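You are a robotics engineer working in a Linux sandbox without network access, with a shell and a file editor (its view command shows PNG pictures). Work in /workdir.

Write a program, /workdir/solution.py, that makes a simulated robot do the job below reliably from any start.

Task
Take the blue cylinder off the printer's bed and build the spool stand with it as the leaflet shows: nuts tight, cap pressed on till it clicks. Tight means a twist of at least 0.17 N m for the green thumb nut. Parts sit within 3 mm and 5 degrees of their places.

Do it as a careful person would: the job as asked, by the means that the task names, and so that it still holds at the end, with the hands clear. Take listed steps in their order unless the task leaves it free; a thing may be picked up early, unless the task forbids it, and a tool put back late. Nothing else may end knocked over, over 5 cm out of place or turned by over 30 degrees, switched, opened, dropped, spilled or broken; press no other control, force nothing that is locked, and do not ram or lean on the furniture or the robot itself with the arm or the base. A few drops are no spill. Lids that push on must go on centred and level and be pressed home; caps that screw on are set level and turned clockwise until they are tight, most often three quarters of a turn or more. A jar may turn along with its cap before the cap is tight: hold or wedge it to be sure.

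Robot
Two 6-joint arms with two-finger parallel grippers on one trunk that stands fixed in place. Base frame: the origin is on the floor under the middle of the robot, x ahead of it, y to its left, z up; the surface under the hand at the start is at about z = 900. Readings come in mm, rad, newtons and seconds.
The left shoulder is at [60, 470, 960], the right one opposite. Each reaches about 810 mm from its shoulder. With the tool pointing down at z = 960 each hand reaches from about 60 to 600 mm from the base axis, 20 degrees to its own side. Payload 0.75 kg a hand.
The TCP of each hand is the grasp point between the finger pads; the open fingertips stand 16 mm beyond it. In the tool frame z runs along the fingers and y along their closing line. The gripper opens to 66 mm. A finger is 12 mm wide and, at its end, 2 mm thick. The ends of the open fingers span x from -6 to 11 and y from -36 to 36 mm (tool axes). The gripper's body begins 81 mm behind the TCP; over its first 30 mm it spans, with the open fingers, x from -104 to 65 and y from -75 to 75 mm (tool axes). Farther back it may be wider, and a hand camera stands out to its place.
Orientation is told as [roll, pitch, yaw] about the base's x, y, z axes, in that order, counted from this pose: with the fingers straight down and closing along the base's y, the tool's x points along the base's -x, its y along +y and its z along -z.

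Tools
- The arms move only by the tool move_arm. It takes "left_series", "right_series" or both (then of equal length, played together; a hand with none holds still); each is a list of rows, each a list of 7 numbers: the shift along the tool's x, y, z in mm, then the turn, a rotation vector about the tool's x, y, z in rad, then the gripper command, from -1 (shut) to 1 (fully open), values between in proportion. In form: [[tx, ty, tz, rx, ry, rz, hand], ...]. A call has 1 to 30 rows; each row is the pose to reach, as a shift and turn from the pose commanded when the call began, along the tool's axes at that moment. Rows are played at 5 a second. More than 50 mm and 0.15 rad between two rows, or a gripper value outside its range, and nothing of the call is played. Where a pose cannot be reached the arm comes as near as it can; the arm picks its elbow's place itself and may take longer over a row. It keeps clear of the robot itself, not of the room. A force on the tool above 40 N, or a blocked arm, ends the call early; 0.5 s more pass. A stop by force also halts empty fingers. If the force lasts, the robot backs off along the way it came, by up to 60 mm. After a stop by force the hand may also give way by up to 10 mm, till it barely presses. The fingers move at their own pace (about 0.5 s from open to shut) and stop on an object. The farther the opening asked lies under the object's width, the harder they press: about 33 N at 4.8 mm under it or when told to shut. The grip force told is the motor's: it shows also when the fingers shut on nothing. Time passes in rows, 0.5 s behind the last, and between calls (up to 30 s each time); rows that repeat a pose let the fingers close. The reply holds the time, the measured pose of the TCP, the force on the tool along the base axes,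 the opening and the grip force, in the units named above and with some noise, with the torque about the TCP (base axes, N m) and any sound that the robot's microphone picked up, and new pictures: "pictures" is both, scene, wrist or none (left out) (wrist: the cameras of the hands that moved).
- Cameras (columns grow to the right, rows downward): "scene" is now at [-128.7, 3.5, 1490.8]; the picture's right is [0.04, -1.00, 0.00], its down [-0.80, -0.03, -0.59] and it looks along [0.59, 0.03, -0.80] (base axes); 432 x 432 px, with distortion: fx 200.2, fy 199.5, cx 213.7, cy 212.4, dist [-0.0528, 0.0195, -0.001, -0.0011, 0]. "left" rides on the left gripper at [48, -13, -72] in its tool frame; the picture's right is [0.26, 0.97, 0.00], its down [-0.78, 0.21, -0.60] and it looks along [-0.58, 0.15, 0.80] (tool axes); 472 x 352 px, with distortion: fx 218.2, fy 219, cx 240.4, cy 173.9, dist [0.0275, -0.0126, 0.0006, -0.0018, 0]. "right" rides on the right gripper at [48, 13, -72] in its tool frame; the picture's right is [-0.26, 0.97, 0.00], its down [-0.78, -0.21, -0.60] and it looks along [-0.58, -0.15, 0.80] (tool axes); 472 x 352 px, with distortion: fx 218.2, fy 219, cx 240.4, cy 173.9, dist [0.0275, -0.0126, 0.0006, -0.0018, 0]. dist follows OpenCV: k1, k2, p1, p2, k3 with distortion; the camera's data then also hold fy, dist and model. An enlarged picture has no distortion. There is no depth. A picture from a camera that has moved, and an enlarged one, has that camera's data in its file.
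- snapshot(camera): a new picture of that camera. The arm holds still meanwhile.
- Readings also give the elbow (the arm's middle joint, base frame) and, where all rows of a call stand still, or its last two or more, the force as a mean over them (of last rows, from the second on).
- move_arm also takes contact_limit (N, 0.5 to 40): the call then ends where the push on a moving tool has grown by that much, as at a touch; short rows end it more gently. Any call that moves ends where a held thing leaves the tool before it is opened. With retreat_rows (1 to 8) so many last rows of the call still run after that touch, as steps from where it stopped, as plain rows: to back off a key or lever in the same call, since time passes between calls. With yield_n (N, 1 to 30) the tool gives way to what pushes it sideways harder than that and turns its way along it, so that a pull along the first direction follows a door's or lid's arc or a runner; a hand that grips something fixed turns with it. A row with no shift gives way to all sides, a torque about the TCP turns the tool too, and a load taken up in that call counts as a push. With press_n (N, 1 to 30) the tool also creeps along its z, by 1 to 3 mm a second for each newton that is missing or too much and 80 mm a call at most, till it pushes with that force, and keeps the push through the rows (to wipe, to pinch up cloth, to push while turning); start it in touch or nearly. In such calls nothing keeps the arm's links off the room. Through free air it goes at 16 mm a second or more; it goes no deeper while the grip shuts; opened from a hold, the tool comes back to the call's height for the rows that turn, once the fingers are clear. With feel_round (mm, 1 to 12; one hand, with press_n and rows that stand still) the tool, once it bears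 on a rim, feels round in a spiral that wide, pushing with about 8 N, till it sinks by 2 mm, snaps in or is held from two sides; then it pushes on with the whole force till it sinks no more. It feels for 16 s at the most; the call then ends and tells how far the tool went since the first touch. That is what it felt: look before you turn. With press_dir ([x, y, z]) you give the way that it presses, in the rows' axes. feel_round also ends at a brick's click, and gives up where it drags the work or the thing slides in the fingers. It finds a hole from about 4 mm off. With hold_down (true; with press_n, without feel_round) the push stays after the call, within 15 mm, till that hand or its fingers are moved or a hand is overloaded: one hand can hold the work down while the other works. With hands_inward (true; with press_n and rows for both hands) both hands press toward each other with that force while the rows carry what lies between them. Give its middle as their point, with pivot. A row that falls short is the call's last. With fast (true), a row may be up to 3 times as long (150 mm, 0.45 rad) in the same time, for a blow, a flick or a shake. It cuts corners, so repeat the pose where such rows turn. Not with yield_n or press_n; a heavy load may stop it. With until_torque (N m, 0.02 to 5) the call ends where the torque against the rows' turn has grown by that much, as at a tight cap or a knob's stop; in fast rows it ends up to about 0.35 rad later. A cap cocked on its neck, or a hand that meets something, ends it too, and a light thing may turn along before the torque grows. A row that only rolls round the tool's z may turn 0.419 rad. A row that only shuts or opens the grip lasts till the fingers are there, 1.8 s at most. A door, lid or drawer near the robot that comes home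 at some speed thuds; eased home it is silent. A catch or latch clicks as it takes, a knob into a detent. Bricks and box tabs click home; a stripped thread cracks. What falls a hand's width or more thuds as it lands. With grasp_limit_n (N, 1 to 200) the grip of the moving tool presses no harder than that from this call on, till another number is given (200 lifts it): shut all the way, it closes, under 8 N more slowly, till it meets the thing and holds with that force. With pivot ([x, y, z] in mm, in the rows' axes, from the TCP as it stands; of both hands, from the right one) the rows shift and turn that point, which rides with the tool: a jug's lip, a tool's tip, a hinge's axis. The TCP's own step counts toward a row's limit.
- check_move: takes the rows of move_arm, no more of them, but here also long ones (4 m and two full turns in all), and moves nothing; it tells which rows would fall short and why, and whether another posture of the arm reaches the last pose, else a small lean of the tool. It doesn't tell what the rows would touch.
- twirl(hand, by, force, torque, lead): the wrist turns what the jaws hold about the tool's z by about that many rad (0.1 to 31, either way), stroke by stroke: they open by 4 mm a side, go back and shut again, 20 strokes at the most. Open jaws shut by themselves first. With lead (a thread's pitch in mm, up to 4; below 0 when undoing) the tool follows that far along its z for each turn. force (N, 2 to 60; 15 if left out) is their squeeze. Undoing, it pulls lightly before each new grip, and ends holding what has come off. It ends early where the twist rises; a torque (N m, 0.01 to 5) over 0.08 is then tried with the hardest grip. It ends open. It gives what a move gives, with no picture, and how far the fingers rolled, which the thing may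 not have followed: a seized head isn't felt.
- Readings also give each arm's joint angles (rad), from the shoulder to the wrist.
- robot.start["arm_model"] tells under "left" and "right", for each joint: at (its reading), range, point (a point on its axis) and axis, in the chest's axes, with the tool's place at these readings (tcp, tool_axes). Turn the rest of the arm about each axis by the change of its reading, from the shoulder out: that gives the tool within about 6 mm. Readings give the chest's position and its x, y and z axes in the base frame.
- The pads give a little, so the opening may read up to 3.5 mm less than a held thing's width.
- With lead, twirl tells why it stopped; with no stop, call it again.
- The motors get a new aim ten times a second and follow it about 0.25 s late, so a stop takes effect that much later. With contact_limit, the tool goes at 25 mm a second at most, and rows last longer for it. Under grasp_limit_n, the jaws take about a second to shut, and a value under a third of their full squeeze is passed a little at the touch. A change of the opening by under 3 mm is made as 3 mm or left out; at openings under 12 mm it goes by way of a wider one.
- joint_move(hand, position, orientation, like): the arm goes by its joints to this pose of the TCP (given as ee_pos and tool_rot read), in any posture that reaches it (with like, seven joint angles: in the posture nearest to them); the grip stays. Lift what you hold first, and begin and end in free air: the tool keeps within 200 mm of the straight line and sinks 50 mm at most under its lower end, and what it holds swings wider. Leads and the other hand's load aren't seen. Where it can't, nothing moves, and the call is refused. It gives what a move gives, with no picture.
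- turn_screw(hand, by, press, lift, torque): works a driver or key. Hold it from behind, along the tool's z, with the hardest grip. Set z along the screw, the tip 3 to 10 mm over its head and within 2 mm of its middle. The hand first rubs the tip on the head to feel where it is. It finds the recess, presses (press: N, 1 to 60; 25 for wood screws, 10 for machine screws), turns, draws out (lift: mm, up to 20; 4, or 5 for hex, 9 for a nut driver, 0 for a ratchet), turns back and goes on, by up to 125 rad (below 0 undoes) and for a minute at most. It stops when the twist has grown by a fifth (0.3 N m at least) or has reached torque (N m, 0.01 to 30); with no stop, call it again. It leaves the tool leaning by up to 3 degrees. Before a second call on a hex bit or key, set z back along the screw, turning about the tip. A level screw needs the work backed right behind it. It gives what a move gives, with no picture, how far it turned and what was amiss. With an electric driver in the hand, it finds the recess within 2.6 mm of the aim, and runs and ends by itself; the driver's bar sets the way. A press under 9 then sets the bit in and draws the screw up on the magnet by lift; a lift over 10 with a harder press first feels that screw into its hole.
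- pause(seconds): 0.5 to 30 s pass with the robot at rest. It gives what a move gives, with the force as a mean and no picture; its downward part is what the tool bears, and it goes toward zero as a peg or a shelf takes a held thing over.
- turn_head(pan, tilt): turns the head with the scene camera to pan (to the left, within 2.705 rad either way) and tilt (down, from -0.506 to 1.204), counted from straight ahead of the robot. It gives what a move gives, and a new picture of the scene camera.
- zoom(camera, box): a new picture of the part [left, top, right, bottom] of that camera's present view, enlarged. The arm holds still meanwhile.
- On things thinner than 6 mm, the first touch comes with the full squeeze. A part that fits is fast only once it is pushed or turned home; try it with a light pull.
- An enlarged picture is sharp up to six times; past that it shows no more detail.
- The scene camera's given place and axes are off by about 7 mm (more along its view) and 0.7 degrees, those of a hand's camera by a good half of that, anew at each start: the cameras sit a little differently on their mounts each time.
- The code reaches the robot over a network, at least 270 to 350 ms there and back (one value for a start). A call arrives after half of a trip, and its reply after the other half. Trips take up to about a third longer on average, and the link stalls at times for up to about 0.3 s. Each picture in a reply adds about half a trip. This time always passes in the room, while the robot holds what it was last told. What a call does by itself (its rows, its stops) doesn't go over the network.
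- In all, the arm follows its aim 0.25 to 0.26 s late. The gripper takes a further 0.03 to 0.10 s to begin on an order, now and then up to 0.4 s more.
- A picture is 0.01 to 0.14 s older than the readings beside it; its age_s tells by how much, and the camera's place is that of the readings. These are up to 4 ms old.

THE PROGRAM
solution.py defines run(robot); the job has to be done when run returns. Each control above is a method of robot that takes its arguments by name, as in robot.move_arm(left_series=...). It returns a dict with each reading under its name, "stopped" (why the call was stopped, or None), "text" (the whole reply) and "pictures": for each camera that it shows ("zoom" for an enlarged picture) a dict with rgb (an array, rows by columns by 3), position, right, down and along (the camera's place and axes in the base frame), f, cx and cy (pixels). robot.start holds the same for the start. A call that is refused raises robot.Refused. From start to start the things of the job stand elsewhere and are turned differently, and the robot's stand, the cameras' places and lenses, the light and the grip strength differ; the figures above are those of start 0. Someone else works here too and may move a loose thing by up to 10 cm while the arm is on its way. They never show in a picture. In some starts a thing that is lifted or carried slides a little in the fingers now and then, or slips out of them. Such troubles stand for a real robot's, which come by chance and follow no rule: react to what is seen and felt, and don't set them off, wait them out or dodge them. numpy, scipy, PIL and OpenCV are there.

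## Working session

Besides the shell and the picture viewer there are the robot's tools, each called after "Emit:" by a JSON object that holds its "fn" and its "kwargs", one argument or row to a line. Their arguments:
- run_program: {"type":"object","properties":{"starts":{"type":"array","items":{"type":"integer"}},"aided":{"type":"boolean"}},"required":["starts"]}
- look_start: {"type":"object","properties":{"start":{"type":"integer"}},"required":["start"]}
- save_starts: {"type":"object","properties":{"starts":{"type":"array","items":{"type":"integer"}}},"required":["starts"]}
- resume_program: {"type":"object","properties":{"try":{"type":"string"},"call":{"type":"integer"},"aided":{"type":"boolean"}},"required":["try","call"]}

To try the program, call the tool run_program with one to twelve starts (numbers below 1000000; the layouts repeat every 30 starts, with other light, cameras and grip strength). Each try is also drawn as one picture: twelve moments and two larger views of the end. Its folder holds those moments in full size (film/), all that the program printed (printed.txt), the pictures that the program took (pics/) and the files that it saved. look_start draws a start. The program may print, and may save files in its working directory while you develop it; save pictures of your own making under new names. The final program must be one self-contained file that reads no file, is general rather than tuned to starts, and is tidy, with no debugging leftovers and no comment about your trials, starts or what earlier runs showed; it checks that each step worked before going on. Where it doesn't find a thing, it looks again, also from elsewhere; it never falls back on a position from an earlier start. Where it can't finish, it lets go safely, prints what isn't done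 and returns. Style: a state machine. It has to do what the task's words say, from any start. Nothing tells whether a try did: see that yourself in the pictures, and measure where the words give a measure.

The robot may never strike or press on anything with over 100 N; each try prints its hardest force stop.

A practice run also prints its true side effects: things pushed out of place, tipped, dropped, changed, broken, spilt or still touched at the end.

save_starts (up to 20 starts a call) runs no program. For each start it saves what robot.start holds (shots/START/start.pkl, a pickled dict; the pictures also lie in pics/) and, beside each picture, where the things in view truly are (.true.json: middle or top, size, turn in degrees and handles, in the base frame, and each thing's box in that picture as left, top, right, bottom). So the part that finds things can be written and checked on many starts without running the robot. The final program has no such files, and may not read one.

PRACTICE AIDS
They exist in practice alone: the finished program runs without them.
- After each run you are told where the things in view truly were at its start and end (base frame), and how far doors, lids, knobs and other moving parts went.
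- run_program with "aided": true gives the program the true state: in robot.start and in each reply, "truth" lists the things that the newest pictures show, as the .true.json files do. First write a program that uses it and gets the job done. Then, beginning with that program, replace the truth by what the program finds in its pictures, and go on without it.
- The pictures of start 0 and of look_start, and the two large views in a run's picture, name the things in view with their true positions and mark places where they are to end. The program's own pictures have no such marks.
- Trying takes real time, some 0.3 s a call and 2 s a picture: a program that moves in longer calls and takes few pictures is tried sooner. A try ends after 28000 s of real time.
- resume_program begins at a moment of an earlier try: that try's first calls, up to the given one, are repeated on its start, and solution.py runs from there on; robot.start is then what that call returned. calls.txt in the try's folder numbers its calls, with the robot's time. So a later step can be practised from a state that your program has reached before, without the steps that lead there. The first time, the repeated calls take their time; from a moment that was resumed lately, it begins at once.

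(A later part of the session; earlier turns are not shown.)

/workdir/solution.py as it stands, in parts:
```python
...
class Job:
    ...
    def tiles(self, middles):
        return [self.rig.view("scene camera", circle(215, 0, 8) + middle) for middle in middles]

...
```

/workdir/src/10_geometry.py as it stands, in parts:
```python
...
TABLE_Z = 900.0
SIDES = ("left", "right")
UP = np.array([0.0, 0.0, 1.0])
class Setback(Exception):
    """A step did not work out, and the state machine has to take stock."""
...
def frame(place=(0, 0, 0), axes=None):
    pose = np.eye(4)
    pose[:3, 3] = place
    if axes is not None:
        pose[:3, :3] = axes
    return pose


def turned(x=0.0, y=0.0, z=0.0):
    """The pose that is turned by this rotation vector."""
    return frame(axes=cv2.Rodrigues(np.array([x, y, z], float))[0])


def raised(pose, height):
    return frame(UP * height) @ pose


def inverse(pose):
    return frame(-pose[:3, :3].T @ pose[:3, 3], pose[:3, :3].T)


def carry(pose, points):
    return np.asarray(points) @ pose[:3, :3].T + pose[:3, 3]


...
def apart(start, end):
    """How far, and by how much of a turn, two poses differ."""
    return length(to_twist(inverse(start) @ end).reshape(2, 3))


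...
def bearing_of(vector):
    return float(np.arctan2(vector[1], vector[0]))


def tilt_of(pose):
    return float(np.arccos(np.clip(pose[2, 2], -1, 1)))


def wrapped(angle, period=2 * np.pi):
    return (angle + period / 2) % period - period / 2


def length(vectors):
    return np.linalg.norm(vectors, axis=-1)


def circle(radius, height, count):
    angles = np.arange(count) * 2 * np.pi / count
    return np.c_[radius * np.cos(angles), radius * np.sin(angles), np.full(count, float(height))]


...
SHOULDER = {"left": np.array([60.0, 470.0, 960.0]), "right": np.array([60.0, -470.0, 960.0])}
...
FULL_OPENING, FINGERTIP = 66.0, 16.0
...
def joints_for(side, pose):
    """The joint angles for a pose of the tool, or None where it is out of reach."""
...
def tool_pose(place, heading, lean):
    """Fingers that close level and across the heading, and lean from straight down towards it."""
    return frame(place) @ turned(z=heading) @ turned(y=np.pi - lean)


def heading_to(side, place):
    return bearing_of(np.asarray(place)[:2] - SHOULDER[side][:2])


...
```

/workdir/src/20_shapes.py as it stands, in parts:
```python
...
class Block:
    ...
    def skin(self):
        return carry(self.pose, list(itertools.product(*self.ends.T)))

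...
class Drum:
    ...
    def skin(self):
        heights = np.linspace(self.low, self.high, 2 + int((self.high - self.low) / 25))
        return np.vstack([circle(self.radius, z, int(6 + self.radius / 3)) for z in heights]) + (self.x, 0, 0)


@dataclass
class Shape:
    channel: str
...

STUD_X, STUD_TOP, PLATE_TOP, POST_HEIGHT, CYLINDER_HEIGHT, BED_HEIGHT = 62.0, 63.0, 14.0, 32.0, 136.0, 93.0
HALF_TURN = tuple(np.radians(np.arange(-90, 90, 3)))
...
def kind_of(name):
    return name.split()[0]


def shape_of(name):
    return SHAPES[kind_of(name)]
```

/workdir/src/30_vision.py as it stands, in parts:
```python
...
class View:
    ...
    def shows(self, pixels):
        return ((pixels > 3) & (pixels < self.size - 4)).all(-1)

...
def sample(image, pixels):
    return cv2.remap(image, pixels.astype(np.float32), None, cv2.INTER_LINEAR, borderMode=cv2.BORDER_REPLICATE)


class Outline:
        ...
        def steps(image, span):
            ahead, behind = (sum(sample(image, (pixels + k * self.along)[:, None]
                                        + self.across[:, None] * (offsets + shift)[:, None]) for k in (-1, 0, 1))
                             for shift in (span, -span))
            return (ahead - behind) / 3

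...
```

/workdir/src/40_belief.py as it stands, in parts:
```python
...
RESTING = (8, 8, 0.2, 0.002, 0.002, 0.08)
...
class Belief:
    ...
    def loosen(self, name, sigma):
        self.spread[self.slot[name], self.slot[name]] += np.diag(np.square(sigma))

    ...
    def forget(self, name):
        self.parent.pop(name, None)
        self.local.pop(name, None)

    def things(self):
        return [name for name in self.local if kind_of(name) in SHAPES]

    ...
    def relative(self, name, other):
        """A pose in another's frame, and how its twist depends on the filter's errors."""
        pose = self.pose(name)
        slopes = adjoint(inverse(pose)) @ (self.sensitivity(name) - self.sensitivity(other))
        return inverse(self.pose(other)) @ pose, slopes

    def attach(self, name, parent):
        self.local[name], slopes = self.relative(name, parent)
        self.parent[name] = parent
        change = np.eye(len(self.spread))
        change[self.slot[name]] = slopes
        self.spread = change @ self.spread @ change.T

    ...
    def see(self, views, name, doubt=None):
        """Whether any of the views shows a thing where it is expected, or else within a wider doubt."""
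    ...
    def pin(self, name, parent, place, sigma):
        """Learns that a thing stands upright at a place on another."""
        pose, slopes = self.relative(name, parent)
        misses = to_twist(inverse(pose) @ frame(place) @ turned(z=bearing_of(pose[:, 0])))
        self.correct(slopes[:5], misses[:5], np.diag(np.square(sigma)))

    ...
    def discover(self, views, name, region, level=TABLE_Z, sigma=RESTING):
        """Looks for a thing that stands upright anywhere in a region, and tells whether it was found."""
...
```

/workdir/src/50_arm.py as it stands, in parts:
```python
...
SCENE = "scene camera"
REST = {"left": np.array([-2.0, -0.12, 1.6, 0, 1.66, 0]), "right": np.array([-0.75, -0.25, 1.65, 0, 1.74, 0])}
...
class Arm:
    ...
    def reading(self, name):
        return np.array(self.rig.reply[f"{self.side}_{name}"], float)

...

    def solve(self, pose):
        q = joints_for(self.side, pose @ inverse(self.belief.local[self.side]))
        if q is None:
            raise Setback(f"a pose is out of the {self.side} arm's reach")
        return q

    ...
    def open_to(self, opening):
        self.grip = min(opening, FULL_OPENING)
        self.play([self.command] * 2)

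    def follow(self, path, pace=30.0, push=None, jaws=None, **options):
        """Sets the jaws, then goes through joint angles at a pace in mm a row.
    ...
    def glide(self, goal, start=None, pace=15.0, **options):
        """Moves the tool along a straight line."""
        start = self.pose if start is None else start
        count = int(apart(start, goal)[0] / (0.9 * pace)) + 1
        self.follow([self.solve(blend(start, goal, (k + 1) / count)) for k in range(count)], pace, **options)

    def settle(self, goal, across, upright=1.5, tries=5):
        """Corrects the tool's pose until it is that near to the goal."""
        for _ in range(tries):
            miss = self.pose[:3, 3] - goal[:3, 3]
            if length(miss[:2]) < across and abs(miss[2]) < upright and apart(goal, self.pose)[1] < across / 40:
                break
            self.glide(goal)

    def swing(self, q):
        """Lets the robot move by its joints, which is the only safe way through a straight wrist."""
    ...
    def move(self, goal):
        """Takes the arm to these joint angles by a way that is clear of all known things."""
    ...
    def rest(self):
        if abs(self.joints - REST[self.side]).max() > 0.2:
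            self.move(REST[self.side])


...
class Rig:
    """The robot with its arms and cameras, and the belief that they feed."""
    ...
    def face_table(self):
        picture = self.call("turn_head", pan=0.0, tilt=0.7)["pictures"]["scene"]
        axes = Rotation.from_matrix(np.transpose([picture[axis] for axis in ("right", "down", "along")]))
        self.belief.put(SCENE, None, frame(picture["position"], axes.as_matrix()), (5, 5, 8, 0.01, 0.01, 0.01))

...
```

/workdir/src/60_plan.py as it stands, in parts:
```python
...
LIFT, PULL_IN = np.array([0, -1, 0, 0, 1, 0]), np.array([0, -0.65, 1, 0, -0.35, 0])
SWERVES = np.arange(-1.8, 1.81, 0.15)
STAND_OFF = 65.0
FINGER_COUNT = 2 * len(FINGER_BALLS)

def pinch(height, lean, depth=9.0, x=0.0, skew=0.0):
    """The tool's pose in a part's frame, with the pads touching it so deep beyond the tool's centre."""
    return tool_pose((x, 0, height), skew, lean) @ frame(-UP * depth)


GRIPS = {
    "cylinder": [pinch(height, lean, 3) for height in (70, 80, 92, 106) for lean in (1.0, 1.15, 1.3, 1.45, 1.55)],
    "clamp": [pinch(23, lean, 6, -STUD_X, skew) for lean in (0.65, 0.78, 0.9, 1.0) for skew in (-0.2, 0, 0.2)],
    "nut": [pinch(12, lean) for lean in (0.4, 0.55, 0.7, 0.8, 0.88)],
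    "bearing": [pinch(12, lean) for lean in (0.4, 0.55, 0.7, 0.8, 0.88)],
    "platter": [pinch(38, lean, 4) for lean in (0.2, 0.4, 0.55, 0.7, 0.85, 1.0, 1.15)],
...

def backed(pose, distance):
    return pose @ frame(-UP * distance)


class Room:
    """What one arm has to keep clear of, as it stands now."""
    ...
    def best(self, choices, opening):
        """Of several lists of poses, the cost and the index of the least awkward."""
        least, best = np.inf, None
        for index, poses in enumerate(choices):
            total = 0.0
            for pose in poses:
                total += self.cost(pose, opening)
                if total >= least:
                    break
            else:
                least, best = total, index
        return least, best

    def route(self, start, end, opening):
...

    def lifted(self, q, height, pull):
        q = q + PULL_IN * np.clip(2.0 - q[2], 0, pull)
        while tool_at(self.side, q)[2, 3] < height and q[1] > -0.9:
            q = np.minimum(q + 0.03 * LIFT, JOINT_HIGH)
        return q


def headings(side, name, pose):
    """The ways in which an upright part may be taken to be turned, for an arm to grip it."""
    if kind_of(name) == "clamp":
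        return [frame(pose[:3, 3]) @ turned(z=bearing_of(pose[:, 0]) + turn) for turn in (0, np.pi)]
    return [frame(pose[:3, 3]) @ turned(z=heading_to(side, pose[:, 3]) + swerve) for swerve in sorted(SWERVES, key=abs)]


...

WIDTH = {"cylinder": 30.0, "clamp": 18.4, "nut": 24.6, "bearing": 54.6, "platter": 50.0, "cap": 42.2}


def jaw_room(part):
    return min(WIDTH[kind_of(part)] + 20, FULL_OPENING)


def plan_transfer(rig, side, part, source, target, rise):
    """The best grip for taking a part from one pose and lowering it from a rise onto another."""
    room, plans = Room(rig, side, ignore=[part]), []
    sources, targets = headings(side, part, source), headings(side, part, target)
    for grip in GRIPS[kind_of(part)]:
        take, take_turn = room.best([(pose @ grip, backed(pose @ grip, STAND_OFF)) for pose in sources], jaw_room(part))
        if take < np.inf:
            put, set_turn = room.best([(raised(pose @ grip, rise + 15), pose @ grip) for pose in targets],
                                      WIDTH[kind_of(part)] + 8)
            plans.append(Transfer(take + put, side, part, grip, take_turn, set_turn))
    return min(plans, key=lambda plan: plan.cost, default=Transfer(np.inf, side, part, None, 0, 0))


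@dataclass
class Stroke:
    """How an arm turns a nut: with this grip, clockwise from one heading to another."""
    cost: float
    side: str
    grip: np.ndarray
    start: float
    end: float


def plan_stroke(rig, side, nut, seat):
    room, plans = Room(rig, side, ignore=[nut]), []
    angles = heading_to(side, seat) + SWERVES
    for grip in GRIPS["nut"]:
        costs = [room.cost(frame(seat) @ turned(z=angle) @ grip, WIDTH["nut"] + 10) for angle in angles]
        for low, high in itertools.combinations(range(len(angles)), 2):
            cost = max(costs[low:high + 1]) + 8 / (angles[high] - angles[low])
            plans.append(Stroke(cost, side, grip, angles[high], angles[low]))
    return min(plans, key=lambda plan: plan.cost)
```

```bash
cd /workdir && python3 - <<'E'
f='src/60_plan.py'
s=open(f).read()
s=s.replace('''STAND_OFF = 65.0
''','')
s=s.replace('''            else:
                least, best = total, index
''','''            else:
                if len({joints_for(self.side, pose)[4] > 0 for pose in poses}) == 1:
                    least, best = total, index
''')
s=s.replace('''    def lifted(self, q, height, pull):''','''    def vantage(self, place, swerve, lean, distance):
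        """A pose from which the hand's camera faces a place, drawn back as far as the reach demands, or None."""
        heading = heading_to(self.side, place)
        pose = backed(tool_pose(place, heading + swerve, lean), distance)
        poses = (frame(-back * turned(z=heading)[:3, 0]) @ pose for back in range(0, 200, 20))
        return next((pose for pose in poses if self.cost(pose, FULL_OPENING) < 2.5), None)

    def lifted(self, q, height, pull):''')
i=s.index("@dataclass\nclass Transfer")
s=s[:i]+'''def jaw_room(part):
    return min(WIDTH[kind_of(part)] + 20, FULL_OPENING)


def way_in(grasp):
    return backed(grasp, 125 if in_printer(grasp) else 65)


def way_out(grasp):
    return [raised(grasp, 7), raised(backed(grasp, 170), 15)] if in_printer(grasp) else [raised(grasp, 35)]


def in_printer(grasp):
    return grasp[0, 3] > 600 and grasp[2, 3] > TABLE_Z + BED_HEIGHT


@dataclass(order=True)
class Plan:
    """How an arm goes at a part: with which grip, and from which of the part's headings."""
    cost: float = np.inf
    side: str = field(default=None, compare=False)
    part: str = field(default=None, compare=False)
    grip: np.ndarray = field(default=None, compare=False)
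    heading: int = field(default=0, compare=False)
    sweep: float = field(default=0.0, compare=False)

    def tool(self, pose, turn=0.0):
        """The tool's pose with the part at this pose and turned on clockwise by so much."""
        return headings(self.side, self.part, pose)[self.heading] @ turned(z=-turn) @ self.grip


def plan_transfer(rig, part, source, target, rise):
    """The best arm and grip for taking a part from one pose and lowering it from a rise onto another."""
    plans = [Plan()]
    for side in SIDES:
        room = Room(rig, side, ignore=[part])
        for grip in GRIPS[kind_of(part)]:
            grasps = [pose @ grip for pose in headings(side, part, source)]
            take, heading = room.best([(grasp, way_in(grasp), way_out(grasp)[-1]) for grasp in grasps], jaw_room(part))
            if take < min(plans).cost:
                ends = [pose @ grip for pose in headings(side, part, target)]
                put, _ = room.best([(end, raised(end, rise)) for end in ends], WIDTH[kind_of(part)] + 8)
                plans.append(Plan(take + put, side, part, grip, heading))
    return min(plans)


def plan_stroke(rig, nut):
    """The best arm and grip for turning a nut, with the sweep that it has room for."""
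    plans, pose, order = [Plan()], rig.belief.pose(nut), np.argsort(SWERVES)
    for side, lean in itertools.product(SIDES, NUT_LEANS):
        room, poses, grip = Room(rig, side, ignore=[nut]), headings(side, nut, pose), pinch(11, lean)
        costs = [room.cost(poses[k] @ grip, WIDTH["nut"] + 10) for k in order]
        for low, high in itertools.combinations(range(len(order)), 2):
            sweep = SWERVES[order[high]] - SWERVES[order[low]]
            plans.append(Plan(max(costs[low:high + 1]) + 8 / sweep, side, nut, grip, order[high], sweep))
    return min(plans)


def plan_press(rig, cap):
    """The best arm and lean for pressing on the middle of a cap with the edge of the shut fingertips."""
    plans = [Plan()]
    for side, lean in itertools.product(SIDES, np.arange(0.2, 0.9, 0.1)):
        grip = tool_pose(UP * CAP_HEIGHT, 0, lean) @ frame((-5, 0, -FINGERTIP))
        poses = [pose @ grip for pose in headings(side, cap, rig.belief.pose(cap))]
        cost, heading = Room(rig, side, [cap, "cylinder"]).best([(pose, raised(pose, 35)) for pose in poses], 0)
        plans.append(Plan(cost + 2 * lean, side, cap, grip, heading))
    return min(plans)


'''
s=s.replace("SWERVES = np.arange(-1.8, 1.81, 0.15)","SWERVES = sorted(np.arange(-12, 13) * 0.15, key=abs)\nNUT_LEANS = (0.4, 0.55, 0.7, 0.8, 0.88)").replace("for swerve in sorted(SWERVES, key=abs)]","for swerve in SWERVES]")
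s=s.replace("for lean in (0.4, 0.55, 0.7, 0.8, 0.88)]","for lean in NUT_LEANS]")
s=s.replace('''

def backed(pose''','''WIDTH = {"cylinder": 30.0, "clamp": 18.4, "nut": 24.6, "bearing": 54.6, "platter": 50.0, "cap": 42.2}


def backed(pose''',1)
open(f,'w').write(s)
f='src/20_shapes.py'
s=open(f).read()
s=s.replace("STUD_X, STUD_TOP, PLATE_TOP, POST_HEIGHT, CYLINDER_HEIGHT, BED_HEIGHT = 62.0, 63.0, 14.0, 32.0, 136.0, 93.0","STUD_X, STUD_TOP, PLATE_TOP, RING_TOP = 62.0, 63.0, 14.0, 19.0\nPOST_HEIGHT, CYLINDER_HEIGHT, CAP_HEIGHT, BED_HEIGHT = 32.0, 136.0, 21.0, 93.0")
open(f,'w').write(s)
E
cat > src/65_scout.py <<'E'
# ---------------------------------------------------------------- finding things

@dataclass
class Area:
    """A region on a level, and the discs (x, y, z, radius) that pictures of it have to take in."""
    region: tuple
    level: float
    tiles: tuple


BENCH = Area(((200, -580), (700, 480)), TABLE_Z, ((430, 280, 920, 215), (430, -50, 900, 215), (430, -380, 900, 215)))
GANTRY = Area(((600, -600), (850, -50)), TABLE_Z, ((720, -330, 1150, 260),))
BED = Area(((620, -600), (920, -50)), TABLE_Z + BED_HEIGHT, GANTRY.tiles)
CORNER = Area(((220, 150), (450, 650)), TABLE_Z, (BENCH.tiles[0], (330, 450, 980, 215)))
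AREAS = {"leaflet": [CORNER], "printer": [GANTRY], "cylinder": [BED, BENCH]}
NUDGED = np.array([2, 2, 0.05, 0.001, 0.001, 0.03])
SHOVED = np.array([40, 40, 0.05, 0.001, 0.001, 0.15])


class Scout:
    """Finds things: first in wide pictures from the head, then in closer ones, then from the hands."""

    def __init__(self, rig):
        self.rig, self.belief = rig, rig.belief

    def tile(self, camera, tile):
        return self.rig.view(camera, circle(tile[3], 0, 8) + tile[:3])

    def clear_view(self):
        for arm in self.rig.arms.values():
            arm.rest()

    def glance(self, names):
        views = {}
        for name in names:
            for area in AREAS.get(name, [BENCH]):
                views.update({tile: self.tile(SCENE, tile) for tile in area.tiles if tile not in views})
                if self.belief.discover([views[tile] for tile in area.tiles], name, area.region, area.level):
                    break

    def closer_views(self, area):
        quarters = [(x + i * radius / 2.5, y + j * radius / 2.5, z, radius * 0.62)
                    for x, y, z, radius in area.tiles for i in (-1, 1) for j in (-1, 1)]
        quarters.sort(key=lambda tile: abs(tile[1]))
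        for tile in quarters:
            yield self.tile(SCENE, tile)
        for tile in quarters:
            arm, other = (self.rig.arms[side] for side in (SIDES if tile[1] > 0 else SIDES[::-1]))
            pose = Room(self.rig, arm.side).vantage(tile[:3], 0, 0.5 if tile[2] < 1000 else 1.2, 200)
            if pose is not None:
                other.rest()
                arm.move(arm.solve(pose))
                yield self.tile(arm.camera, tile)

    def find(self, name):
        self.clear_view()
        self.glance([name])
        return name in self.belief.things() or any(
            view and self.belief.discover([view], name, area.region, area.level)
            for area in AREAS.get(name, [BENCH]) for view in self.closer_views(area))

    def find_nearby(self, name, cameras):
        """Looks for a thing that has been pushed away from where it stood."""
        place = self.belief.place(name)
        views = list(filter(None, (self.tile(camera, (*place, 170)) for camera in cameras)))
        if name in self.belief.parent.values():
            self.belief.loosen(name, SHOVED)
            return self.belief.see(views, "cylinder") and self.belief.see(views, name)
        level = min((BENCH.level, BED.level), key=lambda level: abs(level - place[2]))
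        return self.belief.discover(views, name, (place[:2] - 125, place[:2] + 125), level)

    def bare_spots(self, radius):
        """Places on the bench with nothing within a radius, those first that both arms reach best."""
        view, to_camera = self.tile(SCENE, (400, 0, TABLE_Z, 290)), inverse(self.belief.pose(SCENE))
        spots = np.array([(x, y, TABLE_Z) for x in range(300, 521, 20) for y in range(-240, 241, 20)])
        disc = np.vstack([circle(ring, 0, int(ring)) for ring in np.arange(radius, 5, -9)])
        pixels = view.pixels(carry(to_camera, spots[:, None] + disc))
        shades = sample(view.channels["grey"], pixels)
        spots = spots[(view.shows(pixels) & (abs(shades / np.median(shades) - 1) < 0.25)).all(1)]
        chosen = []
        for spot in sorted(spots, key=lambda spot: max(length(spot - SHOULDER[side]) for side in SIDES)):
            if all(length(spot - other) > 70 for other in chosen) \
                    and all(self.belief.distance(name, spot) > radius for name in self.belief.things()):
                chosen.append(spot)
        return chosen


E
cat > src/70_job.py <<'E'
# ---------------------------------------------------------------- the job

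@dataclass
class Step:
    """One picture of the leaflet. Heights are those of the part's underside over that of its guide.

    The part comes down from the top, meets the guide at the entry, slides down to where it lands,
    and is turned or pressed from there to its seat.
    """
    words: str
    kind: str
    guide: str
    top: float
    entry: float
    lands: float
    seat: float
    play: float
    x: float = 0.0
    part: str = None
    placed: bool = False
    done: bool = False


NUT_SEAT, THREAD_PITCH, TIGHT_TWIST = PLATE_TOP + POST_HEIGHT, 1.0, 0.17
IN_HAND = np.array([0.6, 0.6, 0.6, 0.015, 0.015, 0.015])
SLID = np.array([5, 5, 5, 0.12, 0.12, 0.12])
LANDED = np.array([1.5, 1.5, 3, 0.02, 0.02, 0.02])
TRIES_PER_STEP = 8


class Job:
    """The state machine: each state is a method that returns the next one."""

    def __init__(self, robot):
        self.rig = Rig(robot)
        self.belief, self.arms, self.scout = self.rig.belief, self.rig.arms, Scout(self.rig)
        over_shaft = CYLINDER_HEIGHT + 12
        self.steps = [
            Step("cylinder in the ring", "cylinder", "base", 80, RING_TOP, PLATE_TOP, PLATE_TOP, 1.0),
            Step("clamp on the studs", "clamp", "base", 144, STUD_TOP, PLATE_TOP, PLATE_TOP, 0.6),
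            Step("first nut tight", "nut", "base", 82, STUD_TOP, 52, NUT_SEAT, 0.6, -STUD_X),
            Step("second nut tight", "nut", "base", 82, STUD_TOP, 52, NUT_SEAT, 0.6, STUD_X),
            Step("bearing on the shaft", "bearing", "cylinder", over_shaft, CYLINDER_HEIGHT, 50, 50, 1.0),
            Step("platter on the shaft", "platter", "cylinder", over_shaft, CYLINDER_HEIGHT, 62, 62, 0.8),
            Step("cap pressed on", "cap", "cylinder", over_shaft, CYLINDER_HEIGHT, 124, 118, 0.8)]
        self.step, self.arm, self.plan, self.heading = self.steps[0], self.arms["right"], None, 0
        self.uncalibrated = list(self.arms.values())
        self.setbacks = 0

    def run(self):
        state = self.survey
        while state:
            try:
                state = state()
            except Setback as setback:
                print(f"{self.step.words}: {setback}")
                self.setbacks += 1
                state = self.recover if self.setbacks < TRIES_PER_STEP else self.finish

    # ---- states

    def survey(self):
        for arm in self.arms.values():
            arm.swing(REST[arm.side])
        self.rig.face_table()
        self.scout.glance(["leaflet", "printer", "base", "platter", "clamp", "bearing", "cap", "nut a", "nut b",
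                           "cylinder"])
        return self.choose

    def choose(self):
        """Picks the next step of the leaflet, with the part, arm and grip for it."""
        if self.step.done:
            if self.step is self.steps[-1]:
                return self.finish
            self.step, self.setbacks = next(step for step in self.steps if not step.done), 0
        step = self.step
        if self.missing():
            return self.search
        if self.uncalibrated:
            return self.calibrate
        if step.placed:
            return self.check
        self.plan = min(self.transfer(part, self.belief.pose(part)) for part in self.parts())
        if self.plan.cost == np.inf:
            self.plan = min((plan_transfer(self.rig, part, self.belief.pose(part), layover, 35)
                             for part in self.parts() for layover in self.layovers(part)), default=Plan())
        if self.plan.cost == np.inf:
            self.belief.forget(self.parts()[0])
            raise Setback("no arm can get at the part")
        self.use(self.plan.side)
        return self.take

    def search(self):
        name = self.missing()
        if self.scout.find(name):
            return self.choose
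        print(f"The {kind_of(name)} is nowhere to be seen.")
        return self.finish

    def calibrate(self):
        """Looks at the base from several sides, which tells the errors of an arm's joints and camera."""
        arm = self.use(self.uncalibrated[0].side)
        for swerve, lean, distance in ((0, 0.45, 250), (-0.9, 0.6, 170), (0, 0.2, 130), (0.9, 0.6, 170), (0, 0.65, 110)):
            pose = Room(self.rig, arm.side).vantage(self.belief.place("base"), swerve, lean, distance)
            if pose is not None:
                arm.move(arm.solve(pose))
                if not self.belief.see(self.rig.views([arm.camera], ["base"]), "base"):
                    arm.rest()
                    self.see_stand(self.rig.views([SCENE], ["base"]))
        self.uncalibrated.pop(0)
        return self.choose

    def take(self):
        arm, plan, belief, part = self.arm, self.plan, self.belief, self.plan.part
        planned = plan.tool(belief.pose(part))
        arm.grip = jaw_room(part)
        arm.move(arm.solve(way_in(planned)))
        for distance in (22, 0):
            belief.loosen(part, NUDGED)
            if not belief.see(self.rig.views([arm.camera], [part], 16), part, 3 * NUDGED) \
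                    and not self.scout.find_nearby(part, [arm.camera, SCENE]):
                raise Setback("the part is no longer where it was")
            grasp = plan.tool(belief.pose(part))
            if (apart(planned, grasp) > (14, 0.2)).any():
                arm.glide(way_in(planned))
                return self.choose
            arm.glide(backed(grasp, distance), push=None if distance else 0)
        arm.settle(grasp, 1.5, 2.5, 2)
        arm.open_to(0)
        self.step.part = arm.held = part
        belief.loosen(part, NUDGED)
        belief.attach(part, arm.side)
        if not self.holds():
            raise Setback("the fingers did not close on the part")
        for pose in way_out(arm.pose):
            arm.glide(pose)
        belief.loosen(part, 2 * IN_HAND)
        belief.see(self.rig.views([arm.camera], [part]), part, SLID)
        return self.bring

    def bring(self):
        """Carries the part to the top of its guide."""
        arm, step = self.arm, self.step
        room = Room(self.rig, arm.side, ignore=[arm.held])
        ends = [arm.holding(pose) for pose in headings(arm.side, arm.held, self.seat(step.lands))]
        if length(self.offset()[:2]) < 25:
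            arm.glide(raised(arm.pose, max(step.top - self.offset()[2], 0)))
        _, self.heading = room.best([(end, raised(end, step.top + 8 - step.lands)) for end in ends], arm.opening + 8)
        if self.heading is None:
            return self.set_aside
        arm.move(arm.solve(self.carrying(step.top + 8)))
        return self.fit

    def fit(self):
        """Lines the part up with its guide, lowers it and lets it go."""
        arm, step = self.arm, self.step
        for height in (step.top, step.entry + 4):
            for _ in range(3):
                self.see_part_and_stand()
                shift, turn = apart(raised(arm.pose, height - self.offset()[2]), self.carrying(height))
                if shift > 25 or turn > 0.2:
                    raise Setback("the part and the stand are far out of line")
                arm.settle(self.carrying(height), step.play * (2 if height == step.top else 1))
                if shift < 4 and turn < 0.04:
                    break
            if height == step.top:
                arm.glide(self.carrying(step.entry + 5))
        if self.lower() > max(step.entry - 3, step.lands + 6):
            raise Setback("the part does not go onto its guide")
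        self.let_go()
        step.placed = True
        return self.check

    def check(self):
        """Measures whether the part has come to lie where it should."""
        step, belief, part = self.step, self.belief, self.step.part
        views = self.rig.views([SCENE, self.arm.camera], self.stand() + [part])
        self.see_stand(views)
        left_at = belief.relative(part, "base")[0]
        for guess in (inverse(belief.pose("base")) @ self.seat(step.lands), left_at):
            belief.put(part, "base", guess, LANDED)
            if belief.see(views, part, 2 * LANDED):
                break
        else:
            step.placed = False
            belief.forget(part)
            raise Setback("the part is not on the stand")
        offset = self.offset()
        if length(offset[:2]) > 3.5 or offset[2] > step.lands + 3 or tilt_of(belief.relative(part, "base")[0]) > 0.06:
            step.placed = False
            belief.attach(part, None)
            raise Setback("the part has not gone down to its place")
        if step.lands > step.seat:
            return self.spin if step.kind == "nut" else self.press
        belief.pin(part, step.guide, (step.x, 0, step.seat), (step.play, step.play, 0.2, 0.003, 0.003))
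        step.done = True
        return self.choose

    def spin(self):
        """Runs a nut down its stud until it resists."""
        self.plan = plan_stroke(self.rig, self.step.part)
        if self.plan.cost == np.inf:
            raise Setback("no arm has room to turn the nut")
        arm = self.use(self.plan.side)
        arm.grip = WIDTH["nut"] + 12
        arm.move(arm.solve(backed(self.at_nut(0), 40)))
        arm.glide(self.at_nut(0))
        gap = self.nut_gap()
        while gap > -0.6:
            turn, resisted = 0.0, False
            while turn < 10 and turn / (2 * np.pi) * THREAD_PITCH < gap + 0.6 and not resisted:
                resisted = not self.stroke(self.plan.sweep, jaws=0, push=3, until_torque=0.11)
                turn += self.plan.sweep
                self.stroke_back()
            before, gap = gap, self.nut_gap()
            if gap < 1 and (resisted or before - gap < 0.3):
                break
            if before - gap < 0.3:
                raise Setback("the nut does not run down its stud")
        return self.tighten

    def tighten(self):
        """Turns the nut until the pads slip, and compares the twist with that of the same stroke in the air."""
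        sweep = min(self.plan.sweep, 0.85)
        self.stroke(sweep, push=0)
        idle, passes = self.twist(), 0
        self.stroke_back()
        for _ in range(8):
            whole = self.stroke(sweep, jaws=0, push=1)
            passes = passes + 1 if whole and self.twist() - idle > TIGHT_TWIST else 0
            self.stroke_back()
            if passes == 2 and self.nut_gap() < 1.5:
                self.arm.glide(backed(self.arm.pose, 45))
                self.step.done = True
                return self.choose
        raise Setback("the nut does not come tight")

    def press(self):
        """Presses on the cap with the shut fingertips, harder and harder, until it clicks."""
        step, belief = self.step, self.belief
        self.plan = plan_press(self.rig, step.part)
        if self.plan.cost == np.inf:
            raise Setback("no arm can get at the cap")
        arm = self.use(self.plan.side)
        arm.move(arm.solve(raised(self.plan.tool(belief.pose(step.part)), 35)))
        self.see_stand(self.rig.views([SCENE, arm.camera], self.stand()))
        touch = self.plan.tool(belief.pose(step.part))
        arm.glide(raised(touch, 6), jaws=0)
        arm.settle(raised(touch, 5), 1.2)
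        for force in (4, 10, 16, 22, 27, 32):
            sunk = np.clip(touch[2, 3] - arm.pose[2, 3], 0, step.entry - step.seat)
            arm.glide(raised(touch, -sunk - 1), pace=4, push=force)
            if "click" in self.rig.heard and force > 10:
                break
        arm.glide(raised(touch, 35))
        arm.open_to(FULL_OPENING)
        return self.inspect

    def inspect(self):
        """With the hands clear, measures whether the cap sits home."""
        step = self.step
        self.scout.clear_view()
        self.belief.loosen(step.part, LANDED)
        views = self.rig.views([SCENE], self.stand())
        self.see_stand(views)
        if "click" not in self.rig.heard or self.offset()[2] > step.seat + 2.5:
            raise Setback("the cap has not clicked home")
        step.done = True
        return self.choose

    def set_aside(self):
        """Stands the part on a bare spot from where an arm can take it to the stand."""
        arm, part = self.arm, self.arm.held
        ends = [arm.holding(pose) for layover in self.layovers(part) for pose in headings(arm.side, part, layover)]
        _, best = Room(self.rig, arm.side, [part]).best([(end, raised(end, 35)) for end in ends], jaw_room(part))
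        if best is None:
            raise Setback("there is no place to set the part down")
        arm.move(arm.solve(raised(ends[best], 35)))
        arm.glide(raised(ends[best], -2), pace=6, push=0)
        self.let_go()
        self.belief.put(part, None, ends[best] @ inverse(arm.holding(np.eye(4))), RESTING)
        return self.choose

    def recover(self):
        """After a setback: goes on with a part that is still in the hand, or else clears the hand."""
        arm = self.arm
        if SCENE not in self.belief.local:
            return self.survey
        if arm.held and self.holds():
            return self.bring
        if arm.held:
            self.belief.forget(arm.held)
            arm.held = None
        if abs(arm.joints - REST[arm.side]).max() > 0.2:
            arm.open_to(max(arm.opening + 10, arm.grip))
            self.back_off()
            arm.rest()
        return self.choose

    def finish(self):
        """Puts down what is still held, takes the hands away and tells what is not done."""
        for action in [self.set_aside] * bool(self.arm.held) + [arm.rest for arm in self.arms.values()]:
            try:
                action()
            except Setback as setback:
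                print(f"Clearing up: {setback}")
        undone = [step.words for step in self.steps if not step.done]
        print("Not done: " + ", ".join(undone) if undone else "The spool stand is built.")

    # ---- parts and places

    def stand(self):
        return ["base"] + [name for name in self.belief.things() if self.belief.parent[name] == "base"]

    def wanted(self):
        """The names of the parts that would do for this step."""
        names = ("nut a", "nut b") if self.step.kind == "nut" else (self.step.kind,)
        return [self.step.part] if self.step.part else [name for name in names if name not in self.stand()]

    def parts(self):
        return [name for name in self.wanted() if name in self.belief.things()]

    def missing(self):
        needed = ["base"] + ["printer"] * (self.step.kind == "cylinder") + self.wanted()[:1] * (not self.parts())
        return next((name for name in needed if name not in self.belief.things()), None)

    def seat(self, height):
        guide = self.belief.pose(self.step.guide) @ frame((self.step.x, 0, height))
        return frame(guide[:3, 3]) @ turned(z=bearing_of(guide[:, 0]))

    def offset(self):
        """Where the step's part is: aside from the axis of its seat, and over the underside of its guide."""
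        return self.belief.relative(self.step.part, self.step.guide)[0][:3, 3] - (self.step.x, 0, 0)

    def transfer(self, part, source):
        return plan_transfer(self.rig, part, source, self.seat(self.step.lands), self.step.top + 15 - self.step.lands)

    def layovers(self, part):
        """A few poses on the bare bench from which an arm can take the part to its seat."""
        turns = np.arange(4) * np.pi / 4 if part == "clamp" else [0]
        poses = (frame(spot) @ turned(z=turn) for spot in
                 self.scout.bare_spots(length(shape_of(part).skin[:, :2]).max() + 20) for turn in turns)
        return list(itertools.islice((pose for pose in poses if self.transfer(part, pose).cost < np.inf), 4))

    def see_stand(self, views):
        """Measures the stand anew, and finds it again if it has been pushed."""
        self.belief.loosen("base", NUDGED / 4)
        if not any([self.belief.see(views, name) for name in self.stand()]) \
                and not self.belief.see(views, "base", 3 * NUDGED) and not self.scout.find_nearby("base", [SCENE]):
            raise Setback("the stand is out of sight")

    def see_part_and_stand(self):
        part = self.arm.held
        views = self.rig.views([self.arm.camera, SCENE], self.stand() + [part])
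        self.belief.loosen(part, IN_HAND)
        if not self.belief.see(views, part, SLID):
            raise Setback("the part in the hand cannot be made out")
        self.see_stand(views)

    # ---- handling

    def use(self, side):
        """Makes this arm the working one, with the other out of its way."""
        for arm in self.arms.values():
            if arm.side != side:
                arm.rest()
        self.arm = self.arms[side]
        return self.arm

    def holds(self):
        return -4.5 < self.arm.opening - WIDTH[kind_of(self.arm.held)] < 2

    def carrying(self, height):
        """The pose of the tool that holds the part upright on the axis of its seat."""
        return self.arm.holding(headings(self.arm.side, self.arm.held, self.seat(height))[self.heading])

    def lower(self):
        """Lowers the part in stages, circling under a light push where it catches; gives the height it gets to."""
        arm, step = self.arm, self.step
        first, last = step.entry - 7, step.lands - 2
        stages = [step.entry + 4, *np.linspace(first, last, 1 + int(np.ceil((first - last) / 12)))]
        for above, below in zip(stages, stages[1:]):
            goal, through = self.carrying(below), max(below + 4, step.lands + 2.5)
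            arm.glide(goal, self.carrying(above), pace=5, push=0)
            for radius in (0.8, 1.6, 2.6):
                if self.offset()[2] > through:
                    ring = [frame(shift) @ goal for shift in circle(radius, 0, 10)]
                    arm.follow([arm.solve(pose) for pose in ring + ring[:1] + [goal]], push=0)
            if self.offset()[2] > through:
                arm.glide(self.carrying(self.offset()[2]), push=0)
                break
        return self.offset()[2]

    def let_go(self):
        arm = self.arm
        self.belief.attach(arm.held, None)
        arm.held = None
        arm.open_to(arm.opening + 13)
        self.back_off()

    def back_off(self):
        poses = (backed(self.arm.pose, distance) for distance in (50, 35, 20))
        pose = next((pose for pose in poses if joints_for(self.arm.side, pose) is not None), self.arm.pose)
        self.arm.glide(pose)

    def at_nut(self, turn):
        return self.plan.tool(self.belief.pose(self.step.part), turn)

    def stroke(self, sweep, **options):
        """Swings the hand clockwise about the nut's axis, and tells whether it went the whole way."""
        arm = self.arm
        arm.settle(self.at_nut(0), 1.8, 2, 3)
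        try:
            arm.follow([arm.solve(self.at_nut(turn)) for turn in np.linspace(0, sweep, 2 + int(sweep / 0.135))[1:]],
                       **options)
        except Stopped:
            return False
        return True

    def stroke_back(self):
        arm = self.arm
        middle = self.plan.sweep / 2
        sweep = middle + wrapped(bearing_of(self.at_nut(middle)[:, 1]) - bearing_of(arm.pose[:, 1]))
        turns = np.linspace(sweep, 0, 2 + int(abs(sweep) / 0.24))[1:]
        arm.follow([arm.solve(self.at_nut(turn)) for turn in turns], jaws=WIDTH["nut"] + 13, fast=True)

    def twist(self):
        """The torque on the hand about the nut's axis in N m, with the friction of the joints in it."""
        arm = self.arm
        lever = (arm.pose[:3, 3] - self.belief.place(self.step.part)) / 1000
        return (arm.reading("wrist_torque") + np.cross(lever, arm.reading("ft_force")))[2]

    def nut_gap(self):
        """Measures how far the nut still stands over its seat."""
        belief, nut = self.belief, self.step.part
        belief.loosen("base", NUDGED / 2)
        belief.loosen(nut, (0.1, 0.1, 1, 0.005, 0.005, 0))
        views = list(filter(None, [self.rig.view(self.arm.camera, carry(belief.pose(nut), circle(45, -20, 8)))]))
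        belief.see(views, "base")
        belief.see(views, "clamp")
        if not belief.see(views, nut, LANDED):
            raise Setback("the nut cannot be made out")
        return self.offset()[2] - self.step.seat


def run(robot):
    Job(robot).run()
E
python3 - <<'E'
f='/workdir/src/50_arm.py'
s=open(f).read()
s=s.replace('''    def solve(self, pose):''','''    def holding(self, pose):
        """The pose of the tool that has its part at this pose, spun so that the jaws close across it."""
        hold = inverse(self.belief.local[self.held])
        spin = np.pi / 2 - bearing_of(hold[:, 1])
        return pose @ turned(z=spin if shape_of(self.held).round else spin - wrapped(spin, np.pi)) @ hold

    def solve(self, pose):''')
open(f,'w').write(s)
f='/workdir/src/70_job.py'
s=open(f).read()
s=s.replace('''        ends = [arm.holding(pose) for layover in self.layovers(part) for pose in headings(arm.side, part, layover)]
''','''        poses = [pose for layover in self.layovers(part) for pose in headings(arm.side, part, layover)]
        ends = [arm.holding(pose) for pose in poses]
''').replace("ends[best] @ inverse(arm.holding(np.eye(4))), RESTING)","poses[best], RESTING)")
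open(f,'w').write(s)
E
```

```text
(no output)
```

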